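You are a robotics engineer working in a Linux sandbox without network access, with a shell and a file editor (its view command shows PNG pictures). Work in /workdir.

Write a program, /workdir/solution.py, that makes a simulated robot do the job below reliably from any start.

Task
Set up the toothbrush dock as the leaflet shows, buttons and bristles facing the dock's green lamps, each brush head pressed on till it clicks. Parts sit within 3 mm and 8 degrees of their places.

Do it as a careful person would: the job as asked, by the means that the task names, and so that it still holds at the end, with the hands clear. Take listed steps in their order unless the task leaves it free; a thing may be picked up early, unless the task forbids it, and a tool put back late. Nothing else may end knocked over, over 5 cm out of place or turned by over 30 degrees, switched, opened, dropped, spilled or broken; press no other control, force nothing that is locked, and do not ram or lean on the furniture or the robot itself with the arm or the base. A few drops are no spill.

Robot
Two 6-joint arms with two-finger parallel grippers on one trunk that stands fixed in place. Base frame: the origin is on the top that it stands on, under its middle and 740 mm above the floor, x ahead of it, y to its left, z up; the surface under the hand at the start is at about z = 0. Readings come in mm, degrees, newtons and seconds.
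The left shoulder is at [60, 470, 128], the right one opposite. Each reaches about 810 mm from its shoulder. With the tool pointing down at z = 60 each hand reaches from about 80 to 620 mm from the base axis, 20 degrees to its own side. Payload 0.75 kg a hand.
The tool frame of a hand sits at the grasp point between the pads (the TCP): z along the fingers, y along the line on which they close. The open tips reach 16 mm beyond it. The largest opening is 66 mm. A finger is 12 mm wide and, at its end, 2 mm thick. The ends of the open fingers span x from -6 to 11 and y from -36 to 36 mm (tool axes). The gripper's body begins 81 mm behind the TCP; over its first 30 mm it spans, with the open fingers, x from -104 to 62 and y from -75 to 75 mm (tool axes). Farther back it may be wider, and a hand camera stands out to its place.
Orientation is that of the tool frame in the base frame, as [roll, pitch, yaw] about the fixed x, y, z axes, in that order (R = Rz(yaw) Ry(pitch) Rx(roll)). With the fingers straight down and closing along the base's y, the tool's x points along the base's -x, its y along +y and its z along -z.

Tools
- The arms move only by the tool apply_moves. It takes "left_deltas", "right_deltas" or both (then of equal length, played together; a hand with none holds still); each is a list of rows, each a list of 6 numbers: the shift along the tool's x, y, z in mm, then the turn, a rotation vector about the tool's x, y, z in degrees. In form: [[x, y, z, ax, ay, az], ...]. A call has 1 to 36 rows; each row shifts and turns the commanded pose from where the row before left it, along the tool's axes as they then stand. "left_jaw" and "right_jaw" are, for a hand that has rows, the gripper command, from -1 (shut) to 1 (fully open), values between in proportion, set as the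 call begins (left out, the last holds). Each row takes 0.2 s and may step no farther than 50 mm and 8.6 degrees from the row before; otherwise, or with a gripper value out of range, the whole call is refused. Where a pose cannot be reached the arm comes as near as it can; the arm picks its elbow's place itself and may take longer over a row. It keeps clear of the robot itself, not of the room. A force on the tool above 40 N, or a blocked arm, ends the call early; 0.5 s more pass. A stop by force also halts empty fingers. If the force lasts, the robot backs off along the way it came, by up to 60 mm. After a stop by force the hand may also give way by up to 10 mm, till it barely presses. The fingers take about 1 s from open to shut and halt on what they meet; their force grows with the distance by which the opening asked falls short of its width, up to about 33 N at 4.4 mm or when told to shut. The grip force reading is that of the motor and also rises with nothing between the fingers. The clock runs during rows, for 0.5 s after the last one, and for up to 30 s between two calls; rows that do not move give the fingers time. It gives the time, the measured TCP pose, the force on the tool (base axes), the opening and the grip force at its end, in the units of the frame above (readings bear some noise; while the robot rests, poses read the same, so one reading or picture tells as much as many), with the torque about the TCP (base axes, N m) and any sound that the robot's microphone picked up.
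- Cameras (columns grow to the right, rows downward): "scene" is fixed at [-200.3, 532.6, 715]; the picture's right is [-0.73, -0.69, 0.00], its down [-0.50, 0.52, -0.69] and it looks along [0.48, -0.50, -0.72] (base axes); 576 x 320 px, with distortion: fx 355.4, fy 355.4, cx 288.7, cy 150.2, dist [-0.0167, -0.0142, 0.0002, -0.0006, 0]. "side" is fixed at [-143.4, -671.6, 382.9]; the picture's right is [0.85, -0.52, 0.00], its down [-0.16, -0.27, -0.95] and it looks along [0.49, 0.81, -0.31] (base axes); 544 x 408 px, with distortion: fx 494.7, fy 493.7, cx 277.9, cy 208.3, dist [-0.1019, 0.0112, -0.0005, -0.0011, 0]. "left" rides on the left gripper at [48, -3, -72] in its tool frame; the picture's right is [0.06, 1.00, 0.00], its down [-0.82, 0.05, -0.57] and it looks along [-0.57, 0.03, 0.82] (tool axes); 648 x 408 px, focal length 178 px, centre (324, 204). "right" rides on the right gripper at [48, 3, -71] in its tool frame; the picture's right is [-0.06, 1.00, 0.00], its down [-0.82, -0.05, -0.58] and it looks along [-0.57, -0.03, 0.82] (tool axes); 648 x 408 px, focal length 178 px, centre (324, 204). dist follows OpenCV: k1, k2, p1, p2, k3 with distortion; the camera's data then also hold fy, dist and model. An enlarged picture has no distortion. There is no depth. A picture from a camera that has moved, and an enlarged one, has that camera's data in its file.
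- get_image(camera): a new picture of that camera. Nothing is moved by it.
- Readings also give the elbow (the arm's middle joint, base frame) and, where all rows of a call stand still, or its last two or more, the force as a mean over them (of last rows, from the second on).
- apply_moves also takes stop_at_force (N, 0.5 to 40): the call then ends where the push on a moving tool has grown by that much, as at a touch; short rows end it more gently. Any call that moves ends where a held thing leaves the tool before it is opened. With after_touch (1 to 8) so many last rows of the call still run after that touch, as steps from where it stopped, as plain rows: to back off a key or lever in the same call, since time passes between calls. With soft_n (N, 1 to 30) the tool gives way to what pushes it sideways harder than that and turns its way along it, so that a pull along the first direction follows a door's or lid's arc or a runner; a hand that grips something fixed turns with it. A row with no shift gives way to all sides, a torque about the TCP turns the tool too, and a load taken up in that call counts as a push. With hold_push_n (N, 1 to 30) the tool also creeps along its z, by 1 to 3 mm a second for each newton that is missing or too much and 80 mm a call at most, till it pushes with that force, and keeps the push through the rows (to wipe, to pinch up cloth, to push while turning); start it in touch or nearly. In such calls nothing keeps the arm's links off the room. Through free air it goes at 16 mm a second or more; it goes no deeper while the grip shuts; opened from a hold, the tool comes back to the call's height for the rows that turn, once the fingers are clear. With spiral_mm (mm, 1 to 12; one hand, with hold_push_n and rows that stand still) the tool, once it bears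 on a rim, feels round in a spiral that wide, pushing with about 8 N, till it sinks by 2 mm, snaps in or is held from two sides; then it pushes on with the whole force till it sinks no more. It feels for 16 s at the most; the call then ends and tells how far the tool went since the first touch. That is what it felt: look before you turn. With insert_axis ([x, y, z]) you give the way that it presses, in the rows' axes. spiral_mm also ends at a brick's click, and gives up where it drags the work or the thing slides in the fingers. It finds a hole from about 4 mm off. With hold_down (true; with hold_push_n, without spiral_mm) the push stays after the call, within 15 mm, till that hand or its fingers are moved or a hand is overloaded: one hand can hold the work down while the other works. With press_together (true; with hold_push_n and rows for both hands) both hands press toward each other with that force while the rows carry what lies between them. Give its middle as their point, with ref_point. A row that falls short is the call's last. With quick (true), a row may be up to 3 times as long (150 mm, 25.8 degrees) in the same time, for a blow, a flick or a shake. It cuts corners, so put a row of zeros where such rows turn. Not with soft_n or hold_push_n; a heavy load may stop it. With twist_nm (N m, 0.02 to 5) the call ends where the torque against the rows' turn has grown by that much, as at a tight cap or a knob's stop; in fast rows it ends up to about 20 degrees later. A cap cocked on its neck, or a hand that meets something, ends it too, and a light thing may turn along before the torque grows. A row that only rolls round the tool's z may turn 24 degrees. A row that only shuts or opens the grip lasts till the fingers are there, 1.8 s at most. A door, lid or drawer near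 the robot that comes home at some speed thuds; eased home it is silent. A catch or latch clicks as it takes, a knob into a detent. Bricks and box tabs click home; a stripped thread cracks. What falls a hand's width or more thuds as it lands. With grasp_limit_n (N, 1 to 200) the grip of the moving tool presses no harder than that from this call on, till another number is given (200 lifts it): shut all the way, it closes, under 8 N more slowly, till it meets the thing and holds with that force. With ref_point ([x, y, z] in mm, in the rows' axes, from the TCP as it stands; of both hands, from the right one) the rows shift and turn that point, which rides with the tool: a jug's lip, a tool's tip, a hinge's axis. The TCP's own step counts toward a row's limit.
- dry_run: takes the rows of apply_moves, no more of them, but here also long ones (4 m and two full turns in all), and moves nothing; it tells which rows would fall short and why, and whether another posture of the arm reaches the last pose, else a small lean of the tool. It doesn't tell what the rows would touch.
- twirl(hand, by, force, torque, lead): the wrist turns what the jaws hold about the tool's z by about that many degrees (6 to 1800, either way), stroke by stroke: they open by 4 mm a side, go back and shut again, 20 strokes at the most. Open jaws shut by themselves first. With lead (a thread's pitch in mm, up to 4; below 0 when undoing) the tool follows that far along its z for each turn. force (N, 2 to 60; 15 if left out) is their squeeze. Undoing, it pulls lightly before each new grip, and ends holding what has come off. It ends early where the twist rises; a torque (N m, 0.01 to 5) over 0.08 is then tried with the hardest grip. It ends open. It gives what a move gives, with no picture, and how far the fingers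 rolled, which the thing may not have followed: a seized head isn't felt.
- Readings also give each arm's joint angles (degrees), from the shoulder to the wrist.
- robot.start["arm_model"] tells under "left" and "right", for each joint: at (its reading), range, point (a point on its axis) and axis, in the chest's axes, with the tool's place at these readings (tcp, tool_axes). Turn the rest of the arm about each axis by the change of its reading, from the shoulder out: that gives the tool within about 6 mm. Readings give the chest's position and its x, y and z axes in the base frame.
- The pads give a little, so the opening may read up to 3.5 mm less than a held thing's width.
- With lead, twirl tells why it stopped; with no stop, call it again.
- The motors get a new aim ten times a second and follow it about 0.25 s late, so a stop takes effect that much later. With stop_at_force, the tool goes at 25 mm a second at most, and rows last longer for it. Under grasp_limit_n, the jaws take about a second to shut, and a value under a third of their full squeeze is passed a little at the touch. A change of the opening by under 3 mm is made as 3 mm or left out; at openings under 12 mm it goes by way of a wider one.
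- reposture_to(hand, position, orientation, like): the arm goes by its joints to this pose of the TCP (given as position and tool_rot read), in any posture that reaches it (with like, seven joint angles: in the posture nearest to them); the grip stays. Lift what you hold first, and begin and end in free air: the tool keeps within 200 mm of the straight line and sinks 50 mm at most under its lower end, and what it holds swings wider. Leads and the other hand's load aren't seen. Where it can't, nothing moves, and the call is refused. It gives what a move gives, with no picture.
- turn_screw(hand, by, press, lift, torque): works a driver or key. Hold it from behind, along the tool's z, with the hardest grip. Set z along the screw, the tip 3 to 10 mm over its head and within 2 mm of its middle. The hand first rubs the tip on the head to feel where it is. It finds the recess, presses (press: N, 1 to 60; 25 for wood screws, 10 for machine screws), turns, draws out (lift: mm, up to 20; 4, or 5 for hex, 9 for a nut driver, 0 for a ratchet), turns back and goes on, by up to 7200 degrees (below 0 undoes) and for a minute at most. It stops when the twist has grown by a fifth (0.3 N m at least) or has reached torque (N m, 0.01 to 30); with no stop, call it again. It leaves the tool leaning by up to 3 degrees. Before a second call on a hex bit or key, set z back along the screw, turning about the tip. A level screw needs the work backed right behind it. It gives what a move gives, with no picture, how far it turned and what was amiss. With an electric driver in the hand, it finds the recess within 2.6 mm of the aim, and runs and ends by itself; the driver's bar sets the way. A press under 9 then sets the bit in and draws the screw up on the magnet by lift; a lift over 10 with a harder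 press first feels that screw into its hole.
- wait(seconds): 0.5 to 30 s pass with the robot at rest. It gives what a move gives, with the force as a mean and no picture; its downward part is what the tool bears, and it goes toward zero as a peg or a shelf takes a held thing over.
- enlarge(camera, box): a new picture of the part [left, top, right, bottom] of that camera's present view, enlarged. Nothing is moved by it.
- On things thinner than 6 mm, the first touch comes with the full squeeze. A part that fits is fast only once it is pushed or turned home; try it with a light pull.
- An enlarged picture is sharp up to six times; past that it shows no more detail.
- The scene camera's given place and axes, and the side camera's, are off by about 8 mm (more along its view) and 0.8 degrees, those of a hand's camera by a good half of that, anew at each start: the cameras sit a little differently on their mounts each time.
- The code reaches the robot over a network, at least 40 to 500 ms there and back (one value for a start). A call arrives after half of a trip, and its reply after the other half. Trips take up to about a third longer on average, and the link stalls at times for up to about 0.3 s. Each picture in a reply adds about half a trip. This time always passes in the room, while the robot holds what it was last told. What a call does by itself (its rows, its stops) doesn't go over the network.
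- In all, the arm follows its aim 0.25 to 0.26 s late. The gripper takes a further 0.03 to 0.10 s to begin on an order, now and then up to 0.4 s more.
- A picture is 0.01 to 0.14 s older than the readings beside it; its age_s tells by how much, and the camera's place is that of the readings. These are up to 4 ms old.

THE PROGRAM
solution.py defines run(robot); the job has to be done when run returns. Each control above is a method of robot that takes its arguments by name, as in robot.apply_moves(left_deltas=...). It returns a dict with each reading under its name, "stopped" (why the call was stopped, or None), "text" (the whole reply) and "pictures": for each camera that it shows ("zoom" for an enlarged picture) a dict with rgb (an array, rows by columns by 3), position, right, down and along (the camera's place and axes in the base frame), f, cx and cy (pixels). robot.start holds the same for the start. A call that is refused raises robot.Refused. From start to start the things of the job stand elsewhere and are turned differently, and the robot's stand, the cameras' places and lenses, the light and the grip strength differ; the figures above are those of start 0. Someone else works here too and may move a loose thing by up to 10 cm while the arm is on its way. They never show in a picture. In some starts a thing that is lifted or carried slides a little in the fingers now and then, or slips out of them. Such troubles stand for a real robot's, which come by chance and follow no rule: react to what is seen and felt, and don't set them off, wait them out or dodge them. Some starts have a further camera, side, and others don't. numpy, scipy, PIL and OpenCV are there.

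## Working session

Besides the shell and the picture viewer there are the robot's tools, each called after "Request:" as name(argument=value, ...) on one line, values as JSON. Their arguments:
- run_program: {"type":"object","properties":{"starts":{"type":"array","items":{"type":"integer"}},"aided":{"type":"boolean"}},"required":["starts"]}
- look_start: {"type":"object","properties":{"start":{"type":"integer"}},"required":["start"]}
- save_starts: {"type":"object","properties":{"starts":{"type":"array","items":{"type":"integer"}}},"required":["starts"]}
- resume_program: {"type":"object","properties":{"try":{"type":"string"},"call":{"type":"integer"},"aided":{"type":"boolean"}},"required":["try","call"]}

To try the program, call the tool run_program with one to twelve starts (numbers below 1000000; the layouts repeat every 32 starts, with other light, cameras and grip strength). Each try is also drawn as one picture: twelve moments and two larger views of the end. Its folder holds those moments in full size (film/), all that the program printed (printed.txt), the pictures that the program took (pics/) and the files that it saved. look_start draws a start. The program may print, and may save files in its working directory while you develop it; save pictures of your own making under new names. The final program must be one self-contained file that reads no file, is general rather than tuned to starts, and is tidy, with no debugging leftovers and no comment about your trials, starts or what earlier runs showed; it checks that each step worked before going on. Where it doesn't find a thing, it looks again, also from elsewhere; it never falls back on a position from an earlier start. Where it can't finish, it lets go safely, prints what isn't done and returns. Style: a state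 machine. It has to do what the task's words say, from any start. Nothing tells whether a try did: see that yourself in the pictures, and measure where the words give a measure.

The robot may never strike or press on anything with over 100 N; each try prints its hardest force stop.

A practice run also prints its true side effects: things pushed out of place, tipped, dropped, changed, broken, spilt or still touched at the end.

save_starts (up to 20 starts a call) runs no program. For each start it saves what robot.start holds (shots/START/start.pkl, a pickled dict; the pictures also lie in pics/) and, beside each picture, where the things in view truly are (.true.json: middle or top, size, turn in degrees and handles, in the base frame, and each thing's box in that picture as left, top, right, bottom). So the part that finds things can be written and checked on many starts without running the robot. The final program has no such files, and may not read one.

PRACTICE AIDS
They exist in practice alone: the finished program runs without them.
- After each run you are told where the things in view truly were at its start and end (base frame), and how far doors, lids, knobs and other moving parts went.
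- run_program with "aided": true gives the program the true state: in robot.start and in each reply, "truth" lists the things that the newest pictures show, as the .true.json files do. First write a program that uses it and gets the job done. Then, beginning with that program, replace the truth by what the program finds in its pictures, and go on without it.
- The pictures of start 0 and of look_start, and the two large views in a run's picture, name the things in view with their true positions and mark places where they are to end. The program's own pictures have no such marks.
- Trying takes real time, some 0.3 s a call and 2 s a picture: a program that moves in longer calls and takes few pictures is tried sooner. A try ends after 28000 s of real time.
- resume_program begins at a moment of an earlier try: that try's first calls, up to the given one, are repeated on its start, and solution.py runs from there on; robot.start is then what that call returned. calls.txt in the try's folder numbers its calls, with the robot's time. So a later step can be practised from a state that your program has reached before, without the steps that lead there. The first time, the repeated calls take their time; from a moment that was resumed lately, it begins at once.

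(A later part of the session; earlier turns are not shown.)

```bash
cd /workdir/dev && wc -l m*.py && cat m8_job.py
```

```text
     3 m0_dev.py
   183 m1_kin.py
   161 m2_shape.py
   184 m3_edge.py
   206 m4_parts.py
   224 m5_arm.py
   307 m6_space.py
   341 m7_eyes.py
   637 m8_job.py
    15 mont.py
  2261 total
from m7_eyes import *  # BUILD-DROP
from contextlib import suppress  # BUILD-TOP
from enum import Enum  # BUILD-TOP
# ---------------------------------------------------------------- the job, as a state machine

State = Enum("State", "RAISE_HANDS SURVEY CHOOSE FIND_FRONT PICK CARRY SET_DOWN ALIGN INSERT PRESS TURN RELEASE CHECK RECOVER PUT_ASIDE VERIFY LET_GO PARK DONE")

# places to look at the table from, for the left hand: x, y, z, heading, tilt; a list for each attempt
LOOKOUTS = (((290, 230, 320, 180, 0), (225, 270, 305, 180, 26), (330, 240, 320, 180, -14)),
            ((200, 160, 290, 150, 16), (330, 400, 320, 90, -15), (330, 140, 310, -150, -15)),
            ((180, 330, 310, -120, 10), (260, 110, 300, 100, 0), (350, 330, 320, 180, -12)))
PARKING = (250, 470, 300, 180, 0)
ENTRY = {"tray": POST_TOP - DOCK_TOP, "handle": POST_TOP - DOCK_TOP - TRAY_FLOOR, "ring": COLLAR_TOP - SHOULDER_TOP, "head": SHAFT_TOP - COLLAR_TOP}
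AIM_WITHIN = {"tray": 0.6, "handle": 0.8, "ring": 0.9, "head": 0.6}
CARRY_RISE = 60.0
SEATED_WITHIN = {"tray": (5.0, 2.5), "handle": (6.0, 4.0), "ring": (5.0, 8.0), "head": (8.0, 8.0)}   # height and lean; a part that is caught stands well above
SHAFT_GRIP = 21.0   # height over its seat from which a head may grip the shaft
MOST_FORCE = 32.0
HANDLE_TOP = box_corners((36, 36, 70), (0, 0, 140))
MOST_FAILURES, MOST_MISHAPS = 8, 30


class Lost(Exception):
    """A thing isn't where it was last seen."""


class Step:
    """A part and its seat on the thing beneath it."""

    def __init__(self, part, base, offset, needs):
        self.part, self.base, self.offset, self.needs = part, base, pose(offset), needs
        self.focus = HANDLE_TOP if base.kind == "handle" else None
        self.seated = self.done = self.clicked = self.front_sought = False
        self.twist = 0.0   # by which a seated handle and its head are turned off the lamps
        self.failures, self.full_presses, self.barred = 0, 0, []

    @property
    def seat(self):
        return self.base.T @ self.offset

    @property
    def ready(self):
        return self.base.T is not None and all(need.done for need in self.needs)

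    @property
    def on_base(self):
        off = (inv(self.seat) @ self.part.T)[:3, 3] if self.base.T is not None else np.full(3, np.inf)
        return np.linalg.norm(off[:2]) < 8 and -14 < off[2] < ENTRY[self.part.kind] + 4

    def judge(self):
        """Decides from the poses of part and base, as one camera has just seen them, whether the step is done."""
        part, base, off = self.part, self.base, inv(self.seat) @ self.part.T
        height, lean = SEATED_WITHIN[part.kind]
        self.clicked = self.clicked and self.on_base
        pressed = part.kind != "head" or self.clicked or self.full_presses > 1 and off[2, 3] < 2.5
        self.done = self.seated = self.on_base and off[2, 3] < height and lean_of(off) < lean and pressed
        part.rests_on = base if self.on_base else None
        part.level = base.level + self.offset[2, 3] if self.seated and base.level is not None else None
        base.riders.pop(part, None)
        if self.seated:
            part.put(self.seat @ upright(0, 0, 0, yaw_of(off)))
        if self.seated and base.kind == "handle":
            base.riders[part] = inv(base.T) @ part.T
        if self.seated and part.kind == "handle":
            turns = [yaw_of(off @ offset) for piece, offset in part.pieces if piece.kind != "ring"]
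            self.twist = (min(turns) + max(turns)) / 2
            self.done = part.faced and (np.abs(turns).max() < min(3.5 + self.failures, 7.0) or abs(self.twist) < 2)
        trace("judge", self.part.name, six(off), self.done, self.twist)  # DEV


class Job:
    def __init__(self, robot):
        self.robot = robot
        self.arms = [Arm(robot, side) for side in ("left", "right")]
        self.dock, self.leaflet, tray = make_dock(), make_leaflet(), make_tray()
        block, board = make_holders()
        layers = [[Step(tray, self.dock, (0, POST_Y, DOCK_TOP), [])], [], [], []]
        for number, k in enumerate((1, 0, 2)):
            handle, ring, head = make_handle(BRUSHES[k][0]), make_ring(BRUSHES[k][1]), make_head(number + 1)
            handle.holder, head.holder = block, board
            layers[1].append(Step(handle, self.dock, ((k - 1) * POST_PITCH, POST_Y, DOCK_TOP + TRAY_FLOOR), layers[0]))
            layers[2].append(Step(ring, handle, (0, 0, SHOULDER_TOP), layers[1][-1:]))
            layers[3].append(Step(head, handle, (0, 0, COLLAR_TOP), layers[2][-1:]))
        self.steps = sum(layers, [])
        self.things = [make_pole(), self.dock, self.leaflet, board, block] + [step.part for step in self.steps]
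        self.eyes = Eyes(robot, self.arms, self.things)
        self.step, self.plan, self.goal_turn = None, None, EYE
        self.searching, self.parked = True, set()
        self.mishaps = self.searches = self.reviews = self.carries = 0

    def run(self, state=State.RAISE_HANDS):
        while state is not State.DONE:
            trace_state(self, state)  # DEV
            try:
                state = getattr(self, state.name.lower())()
            except Lost as lost:
                trace("LOST", lost.args[0].name)  # DEV
                self.forget(lost.args[0])
                state = self.after_mishap(state)
            except Exception as trouble:
                trace_trouble(trouble)  # DEV
                state = self.after_mishap(state)
        left = [step.part.name for step in self.steps if not step.done]
        print("Not in place: " + ", ".join(left) if left else "The dock is set up.")

    def after_mishap(self, state):
        self.mishaps += 1
        if self.step:
            self.step.failures += 1
        if state in (State.LET_GO, State.PARK):
            return State.PARK if state is State.LET_GO else State.DONE
        return State.RECOVER if self.mishaps < MOST_MISHAPS else State.LET_GO

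    # ------------------------------------------------------------ moving about

    def other(self, arm):
        return self.arms[1 - self.arms.index(arm)]

    def placed(self, but=None):
        """The things with their poses; one that is lost still counts as being where it was."""
        poses = [(thing, thing.was if thing.T is None else thing.T) for thing in self.things if thing is not but and not thing.rides]
        return [(thing, T) for thing, T in poses if T is not None]

    def space(self, arm):
        """The arm's room; while things are being sought, it keeps above all that they might fill."""
        placed, floor = self.placed(but=arm.load), 0.0
        if self.searching and not arm.load:
            floor = max([thing.top + 25 for thing in self.things if thing.T is None and thing is not self.leaflet], default=0.0)
            if self.leaflet.T is None:
                placed += [(self.leaflet, upright(520, y, 0, -90)) for y in (-200, 200)]
        return Space(arm, self.other(arm), placed, floor)

    def lookout(self, arm, place):
        x, y, z, heading, tilt = place
        side = np.sign(SHOULDER[arm.side][1])
        return arm.joints_for(pose((x, side * y, z), tool_down(side * heading, tilt)))

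    def go(self, arm, q, opening=None):
        """Travels to these joint angles, with the other arm parked."""
        if joint_room(q) < -0.4:
            raise Interrupted("the place is out of reach")
        self.make_room(arm)
        self.travel(arm, q, opening)

    def make_room(self, arm):
        other = self.other(arm)
        if other not in self.parked:
            self.travel(other, self.lookout(other, PARKING))
            self.parked.add(other)

    def travel(self, arm, q, opening=None):
        route = self.space(arm).route(arm.goal, q, max(arm.opening, opening or 0), load_balls(arm))
        if route is None:
            raise Interrupted("there is no free way")
        self.parked.discard(arm)
        arm.travel(route, 24.0 if arm.load else 36.0, opening=opening)

    @staticmethod
    def rise(arm, height, pace=15.0):
        """Goes straight up, as far as the arm reaches."""
        path = arm.joints_for(shifted(arm.tool_at(arm.goal), np.outer(np.linspace(0, height, 2 + int(abs(height) / pace))[1:], UP)))
        path = path[np.cumprod(joint_room(path) > min(joint_room(arm.goal), 0) - 0.3) > 0]
        if height > 1 and len(path):
            arm.travel(path, 1.1 * pace)

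    # ------------------------------------------------------------ finding things

    def cargo(self, thing):
        """All that stands on a thing."""
        return [piece for other in self.things if other.rests_on is thing for piece in [other] + self.cargo(other)]

    def forget(self, thing):
        """Marks a thing as not found, with all that it stood on or under, since they may have moved together."""
        while thing.rests_on:
            thing = thing.rests_on
        lost = [piece for piece in [thing] + self.cargo(thing) if piece.T is not None]
        for piece in lost:
            piece.was, piece.T = piece.T, None
            piece.mark = piece.last_view = piece.level = None
            if not any(rider.kind == "head" for rider in piece.riders):
                piece.riders = {}
            piece.faced = piece.kind != "handle"
        for step in self.steps:
            if step.part in lost and not step.part.rides:
                step.done = step.seated = step.front_sought = False

    def look_around(self, attempt):
        views = []
        for arm in self.arms:
            for place in LOOKOUTS[attempt] if not arm.load else ():
                q = self.lookout(arm, place)
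                if joint_room(q) > 0 and self.space(arm).gaps(q[None], FULL_OPENING).min() > 8:
                    self.go(arm, q, FULL_OPENING)
                    views.append(self.eyes.picture(arm))
        return views

    def evidence(self, thing, views):
        for pic in views:
            pic.camera = pic.arm.camera_at(pic.q)
        cargo = self.cargo(thing) + [other for other in self.things if other.holder is thing and other.T is None]
        return Evidence(views, thing, [other for other in self.eyes.known(but=thing) if other is not thing.holder], cargo)

    def visit(self, arm, thing, T, facing=None, unlike=()):
        """Takes the arm's camera to where it sees a thing well; False if there is no such place."""
        self.make_room(arm)
        for q in self.eyes.viewpoints(self.space(arm), thing, T, facing, unlike)[:4]:
            with suppress(Interrupted):
                self.travel(arm, q)
                return True
        return False

    def arms_near(self, T):
        """The arms with empty hands, the nearer first."""
        return sorted((arm for arm in self.arms if not arm.load), key=lambda arm: np.linalg.norm(T[:3, 3] - SHOULDER[arm.side]))

    def inspect(self, thing, T, arms):
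        """Looks closely at where a thing is guessed to be; if its outline fits, it is found, and the arm is returned."""
        cov = loose_spread(T, 9, 4) if thing.kind == "leaflet" else loose_spread(T, 4, 4, *((0.5, 0.4) if lean_of(T) < 40 else (2, 3)))
        postures = {arm: [] for arm in arms}
        for arm in 2 * arms[:1] + 2 * arms[1:]:
            if sum(map(len, postures.values())) < (3 if thing.rests_on else 2) and self.visit(arm, thing, T, unlike=postures[arm]):
                postures[arm].append(arm.q)
                fit, pic = self.eyes.identify(arm, thing, T, cov)
                if fit:
                    thing.put(fit.T)
                    thing.last_view = arm, pic.q
                    if thing.kind in ("dock", "holder"):
                        thing.mark, thing.level = self.eyes.calibration.add(arm, pic.q, fit), 0.0
                        self.update_marks()
                    return arm
        return None

    def update_marks(self):
        for thing in self.things:
            if thing.mark is not None:
                thing.T = self.eyes.calibration.marks[thing.mark]

    def calibrate(self, arm):
        """Views the dock from new postures till the arm's errors are known; False if the dock is no longer there."""
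        postures, misses = [seen[1] for seen in self.eyes.calibration.sightings if seen[0] is arm], 0
        while misses < 3 and sum(seen[0] is arm for seen in self.eyes.calibration.sightings) < 4:
            fit = None
            if self.visit(arm, self.dock, self.dock.T, unlike=postures):
                postures.append(arm.q)
                fit, pic = self.eyes.identify(arm, self.dock, self.dock.T, loose_spread(self.dock.T, 0.5, 0.2), self.dock.mark)
            if fit and abs(wrap(yaw_of(fit.T) - yaw_of(self.dock.T))) < 25:
                self.eyes.calibration.add(arm, pic.q, fit, self.dock.mark)
                self.update_marks()
            else:
                misses += 1
        return misses < 3

    def find_dock_first(self, views):
        """Finds the dock before the arms are calibrated, when each picture has to stand by itself."""
        found = [(score, T, pic.arm) for pic in views for score, T in guesses(self.evidence(self.dock, [pic]))]
        for score, T, arm in sorted(found, key=lambda guess: -guess[0])[:5]:
            if self.inspect(self.dock, T, [arm]):
                if not (self.calibrate(arm) and self.calibrate(self.other(arm))):
                    self.forget(self.dock)
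                return

    def is_free(self, thing, T):
        """Whether a thing can be here without cutting into another."""
        others = [(other, other.T) for other in self.eyes.known(but=thing) if other is not thing.holder and other.holder is not thing]
        return Space(self.arms[0], None, others).room_for(carry(T, thing.inner)[None], 0.0)[0] > 1

    def candidates(self, thing, views):
        """Poses at which to look for a thing: where it stood, on what carried it; in its holder; wherever its colour shows."""
        support, holder = thing.rests_on, thing.holder
        if thing.was is not None:
            yield support.T @ inv(support.was) @ thing.was if support and support.T is not None else thing.was
        thing.rests_on, evidence = None, self.evidence(thing, views)
        if holder and holder.T is not None:
            slots = holder.T @ upright(0, 0, 0, 180.0 * (holder.T[:2, 1] @ holder.T[:2, 3] < 0)) @ np.array(holder.slots)
            yield from (T for T in slots[np.argsort(-evidence.scores(slots).sum(0))] if self.is_free(thing, T))
        trace("guesses", thing.name, [(round(score, 2), six(T).round()) for score, T in guesses(evidence)])  # DEV
        yield from (T for score, T in guesses(evidence) if self.is_free(thing, T))
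        thing.rests_on = support

    def find(self, thing, views):
        for T in self.candidates(thing, views):
            arm = self.inspect(thing, T, self.arms_near(T))
            if arm:
                holder = thing.holder
< truncated lines 297-329 >
...n self.steps:
                        head = other.part
                        if head.kind == "head" and head in part.riders and self.eyes.measure(arm, head, loose_spread(head.T, 1.0, 3.0)):
                            other.judge()
                    return self.judge(step, arm)
        if postures:
            raise Lost(part)

    # ------------------------------------------------------------ states

    def raise_hands(self):
        for arm in self.arms:
            self.rise(arm, 310 - arm.tool[2, 3], 25.0)
        for arm in self.arms:
            arm.travel([self.lookout(arm, PARKING)], 36.0)
            self.parked.add(arm)
        for arm in self.arms:
            for place in LOOKOUTS[0]:
                self.go(arm, self.lookout(arm, place), FULL_OPENING)
                self.eyes.picture(arm)
                pics = []
                for opening in (FULL_OPENING, 24.0):
                    arm.set_opening(opening)
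                    pics.append(self.eyes.picture(arm, carry(arm.tool, box_corners((14, opening + 24, 26), (3, 0, 4))), 12.0))
                if self.eyes.find_fingers(arm, pics):
                    break
        return State.SURVEY

    def survey(self):
        self.searching = True
        for attempt in range(len(LOOKOUTS)):
            views = self.look_around(attempt)
            if len(self.eyes.calibration.sightings) < 8:
                self.find_dock_first(views)
                if self.dock.T is None:
                    continue
            for thing in self.things:
                if thing.T is None:
                    self.find(thing, views)
            if len(self.eyes.known()) == len(self.things):
                break
        self.searching = False
        trace_survey(self)  # DEV
        return self.going_on()

    def going_on(self):
        """The state from which to go on after an interruption."""
        if not any(arm.load for arm in self.arms):
            return State.CHOOSE
        if self.step.failures >= MOST_FAILURES + 3:
            return State.LET_GO
        return State.CARRY if self.step.ready and self.carries < 3 and self.step.failures < MOST_FAILURES else State.PUT_ASIDE

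    def planner(self):
        part = self.step.part
        return Planner(self.arms, self.placed(but=part), part, self.step.seat if self.step.ready else None)

    def choose(self):
        """Takes the next step that is open and can be done, and plans the part's next move."""
        for self.step in self.steps:
            step = self.step
            if not step.done and step.failures < MOST_FAILURES and step.part.T is not None and step.ready:
                if not (step.part.faced or step.front_sought or lean_of(step.part.T) > 40):
                    return State.FIND_FRONT
                self.plan = self.planner().best(step.barred)
                if self.plan:
                    trace_plan(self)  # DEV
                    return State.PICK
                step.failures += MOST_FAILURES // 2
                raise Lost(step.part)
        self.step = self.plan = None
        self.searches += 1
        return State.SURVEY if len(self.eyes.known()) < len(self.things) and self.searches < 3 else State.VERIFY

    def find_front(self):
        """Looks at a handle from one side after the other till its panel shows."""
        step, handle = self.step, self.step.part
        step.front_sought = True
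        near, far = self.arms_near(handle.T)
        for arm, turn in ((near, 0), (near, 110), (near, -110), (far, 40), (far, 180), (near, 180)):
            if self.visit(arm, handle, handle.T, spin(2, turn) @ -handle.T[:3, 1]):
                self.remeasure(arm, handle, loose_spread(handle.T, 2.5, 3, 0.5, 0.6))
                if handle.faced:
                    if step.on_base:
                        self.judge(step, arm)
                    break
        return State.CHOOSE

    def pick(self):
        part, plan, arm = self.step.part, self.plan, self.plan.arm
        stays = self.step.on_base and (part.kind == "head" or self.step.seated and abs(self.step.twist) < 25)
        self.step.barred.append((arm, plan.tool))
        before = part.T
        self.go(arm, arm.joints_for(shifted(part.T @ plan.tool, RISE_OVER[part.kind] * UP)), plan.opening)
        self.remeasure(arm, part, loose_spread(part.T, 2.5, 3, 0.5, 0.6))
        cost = hand_cost(Space(arm, None, self.placed()), (part.T @ plan.tool)[None], np.array([plan.opening]), 20.0)[0]
        if not np.isfinite(cost) or abs(yaw_of(inv(before) @ part.T)) > 20:
            raise Interrupted("the grasp no longer fits")
        arm.slide(shifted(part.T @ plan.tool, 10 * UP))
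        arm.correct(0.6)
        for _ in range(3):
            arm.settle(part.T @ plan.tool, 0.9)
            self.remeasure(arm, part, loose_spread(part.T, 1.0, 1.5, 0.5, 0.4))
            off = six(inv(part.T @ plan.tool) @ arm.tool)
            trace("grasp off", off)  # DEV
            miss = np.abs(off[:3] / (1.5, 1.0, 2.0)).max()
            if miss < 1:
                break
        if miss > 2.2:
            raise Interrupted("the fingers do not get round the part")
        if stays:
            self.eyes.measure(arm, self.step.base, loose_spread(self.step.base.T, 1.0, 0.7), self.step.focus)
        arm.set_opening(0.0)
        trace("grip", arm.opening, plan.width)  # DEV
        if not max(plan.width - 5, 0.3) < arm.opening < plan.width + 2.5:
            raise Interrupted("the fingers did not close on the part")
        in_hand = inv(arm.tool) @ part.T
        in_hand[1, 3] -= carry(in_hand, carry(plan.tool, PAD))[1]
        arm.load, arm.in_hand, arm.held_width = part, in_hand, arm.opening
        part.rests_on = part.mark = part.level = None
        self.goal_turn, self.carries = EYE, 0
        if stays:
            plan.spot = None
            return State.PRESS if part.kind == "head" else State.TURN
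        self.step.seated = False
        self.rise(arm, CARRY_RISE, 10.0)
        self.see_load(arm)
        self.step.barred.pop()
        part.holder = None
        return State.CARRY

    def goal(self):
        """Where the part in the hand is to go."""
        return (self.step.seat if self.plan.spot is None else self.plan.spot) @ self.goal_turn

    def aim(self, height):
        """The tool's pose with the part so high over its goal."""
        return self.goal() @ pose(height * UP) @ inv(self.plan.arm.in_hand)

    def height(self):
        """How high the part is over its goal."""
        return (inv(self.goal()) @ self.step.part.T)[2, 3]

    def stuck_on(self):
        """Whether the part in the hand is a head so far down its shaft that it would lift the handle."""
        step = self.step
        return step.part.kind == "head" and self.plan.spot is None and step.base.T is not None and self.height() < SHAFT_GRIP

    def carry(self):
        arm, part = self.plan.arm, self.step.part
        self.goal_turn, turns = EYE, likenesses_of(part)
        self.carries += 1
        tools = self.goal() @ turns @ inv(arm.in_hand)
        space = Space(arm, None, self.placed(but=part) + [(part, self.goal())])
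        cost = hand_cost(space, tools, np.full(len(tools), self.plan.opening), CARRY_RISE)
        cost += np.linalg.norm((arm.joints_for(tools) - arm.goal) * JOINT_COST, axis=1) / 150
        if not np.isfinite(cost).any():
            self.carries += 3
            raise Interrupted("the part can't be placed as it is held")
        self.goal_turn = turns[cost.argmin()]
        self.go(arm, arm.joints_for(self.aim(CARRY_RISE)))
        return State.ALIGN if self.plan.spot is None else State.SET_DOWN

    def put_aside(self):
        """Finds a spot on the table for a part that can't go to its seat as it is held."""
        self.step.barred.append((self.plan.arm, self.plan.tool))
        self.plan.spot = self.planner().spot_for(self.plan.arm, self.plan.opening)
        return State.LET_GO if self.plan.spot is None else State.CARRY

    def set_down(self):
        arm = self.plan.arm
        self.eyes.measure_load(arm)
        arm.slide(self.aim(16.0))
        arm.correct(0.6)
        arm.settle(self.aim(6.0), 1.0)
        for depth in (-3.0, -6.0, -9.0):
            arm.slide(self.aim(depth), pace=5.0)
            trace("set down", depth, self.height(), arm.force)  # DEV
            if self.height() > depth + 2.0:
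                return State.RELEASE
        raise Interrupted("the part did not meet the table")

    def see_base(self, arm):
        self.remeasure(arm, self.step.base, loose_spread(self.step.base.T, 1.0, 0.7, 0.5, 0.4), self.step.focus)

    def peek(self, arm):
        """Moves aside as far as it takes for the camera to see the base past the part in the hand."""
        asides = np.vstack([[0, 0, 0], around(25, [0], 8), around(50, [0], 8)]) @ self.goal()[:3, :3].T
        postures = arm.joints_for(shifted(self.aim(CARRY_RISE), asides))
        free = joint_room(postures) > 0.5
        free[free] = self.space(arm).gaps(postures[free], arm.opening, load_balls(arm)).min(1) > 10
        shown = [self.eyes.shows(arm, q, self.step.base, self.step.focus) if ok else 0 for q, ok in zip(postures, free)]
        best = np.argmax(np.minimum(shown, 120) - 0.7 * np.linalg.norm(asides, axis=1))
        trace("peek", shown, best)  # DEV
        if best:
            arm.travel([postures[best]], 15.0)

    def align(self):
        arm, step = self.plan.arm, self.step
        height, within = ENTRY[step.part.kind] + 4.0, AIM_WITHIN[step.part.kind]
        self.peek(arm)
        if self.see_load(arm) and self.carries < 3:
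            return State.CARRY
        self.see_base(arm)
        arm.slide(self.aim(CARRY_RISE), self.aim(height + 10))
        arm.correct(0.6)
        for attempt in range(4):
            arm.settle(self.aim(height), within, arm.in_hand[:3, 3])
            if self.see_load(arm) and self.carries < 3:
                return State.CARRY
            if self.eyes.shows(arm, arm.q, step.base, step.focus) > 90:
                self.see_base(arm)
            off = six(inv(self.goal() @ pose(height * UP)) @ step.part.T)
            trace("align", attempt, off)  # DEV
            if np.linalg.norm(off[:2]) < within + 0.15 * attempt and abs(off[2]) < 3 and np.abs(off[3:]).max() < 1 + 0.3 * attempt:
                break
        return State.INSERT

    def insert(self):
        arm, part = self.plan.arm, self.step.part
        for height, caught in ((ENTRY[part.kind] - 6.5, ENTRY[part.kind] - 2.7), (-2.5, SEATED_WITHIN[part.kind][0])):
            arm.slide(self.aim(height), pace=4.0)
            trace("insert", height, self.height(), arm.force, arm.goal - arm.q)  # DEV
            if self.height() > caught:
                raise Interrupted("the part does not go on")
            if part.kind == "head":
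                return State.PRESS
        return State.RELEASE

    def press(self):
        """Pushes the head down its shaft, with no more force than keeps it going, till it clicks."""
        arm, seat, force = self.plan.arm, self.goal(), 0.0
        arm.heard_click = False
        while not arm.heard_click and force < MOST_FORCE and carry(inv(seat) @ arm.tool, PAD)[2] > 6.5:
            before = self.height()
            arm.push(self.aim(before - 2.5), -force * seat[:3, 2], seat[:3, 3])
            trace("press", force, six(inv(self.goal()) @ arm.load.T), arm.force, arm.heard_click, carry(inv(seat) @ arm.tool, PAD)[2], arm.opening)  # DEV
            arm.correct(0.5, arm.joints_for(self.aim(self.height())))
            if self.height() > before - 1.5 and not arm.heard_click:
                force += 2.5
                if force in (7.5, 15.0):
                    self.eyes.measure_load(arm)
        self.step.full_presses += force >= MOST_FORCE
        return State.RELEASE

    def turn(self):
        """Twists a handle on its post till the brush faces the lamps."""
        arm = self.plan.arm
        arm.slide(turned_about(arm.tool_at(arm.goal), self.step.part.T[:3, 3], spin(2, -self.step.twist)), pace=5.0)
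        return State.RELEASE

    def release(self):
        arm, step = self.plan.arm, self.step
        arm.relax()
        step.clicked |= arm.heard_click and self.stuck_on()
        off = inv(self.goal()) @ step.part.T
        step.part.put(self.goal() @ upright(0, 0, 0.0 if step.clicked else max(off[2, 3], 0), yaw_of(off)))
        step.part.rests_on, step.part.level = (step.base, None) if self.plan.spot is None else (None, 0.0)
        step.part.last_view, step.front_sought = (arm, arm.q), False
        arm.load, arm.heard_click = None, False
        arm.set_opening(self.plan.opening)
        self.rise(arm, RISE_OVER[step.part.kind], 12.0)
        return State.CHECK

    def check(self):
        arm, step = self.plan.arm, self.step
        self.remeasure(arm, step.part, loose_spread(step.part.T, 1.5, 3.0, 1.5, 1.2))
        if self.plan.spot is None:
            self.judge(step, arm)
            step.failures += not step.done
        return State.CHOOSE

    def recover(self):
        """Gets the hands clear after a mishap, and goes on from what is left."""
        for arm in self.arms:
            if arm in self.parked:
                continue
            if arm.dropped:
                part, arm.load = arm.load, None
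                self.forget(part)
                for piece in [part] + self.cargo(part):
                    piece.was = None
            if arm.load and self.stuck_on() and self.step.on_base:
                return State.RELEASE
            if not arm.load and self.plan and arm is self.plan.arm and arm.opening < self.plan.opening - 3:
                arm.set_opening(self.plan.opening)
            self.rise(arm, min(CARRY_RISE if arm.load else 90.0, 310 - arm.tool[2, 3]), 12.0)
        return State.SURVEY if len(self.eyes.known()) < len(self.things) else self.going_on()

    def verify(self):
        """Looks the finished dock over, and opens again any step that no longer holds."""
        self.reviews += 1
        done = [step for step in self.steps if step.done]
        if not done or self.reviews > 3:
            return State.PARK
        for step in done:
            if step.base is self.dock:
                self.review(step)
        return State.PARK if all(step.done for step in done) else State.CHOOSE

    def let_go(self):
        """Lowers a part that can't be put anywhere else till it touches, and opens the fingers."""
        for arm in self.arms:
            if arm.load:
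                part, arm.load = arm.load, None
                try:
                    arm.slide(shifted(arm.tool, -part.T[2, 3] * UP), pace=8.0, stop_at_force=8)
                except Interrupted:
                    arm.resync()
                arm.set_opening(self.plan.opening)
                self.rise(arm, 90.0)
        return State.PARK

    def park(self):
        for arm in self.arms:
            self.make_room(arm)
        return State.DONE


def run(robot):
    Job(robot).run()
```

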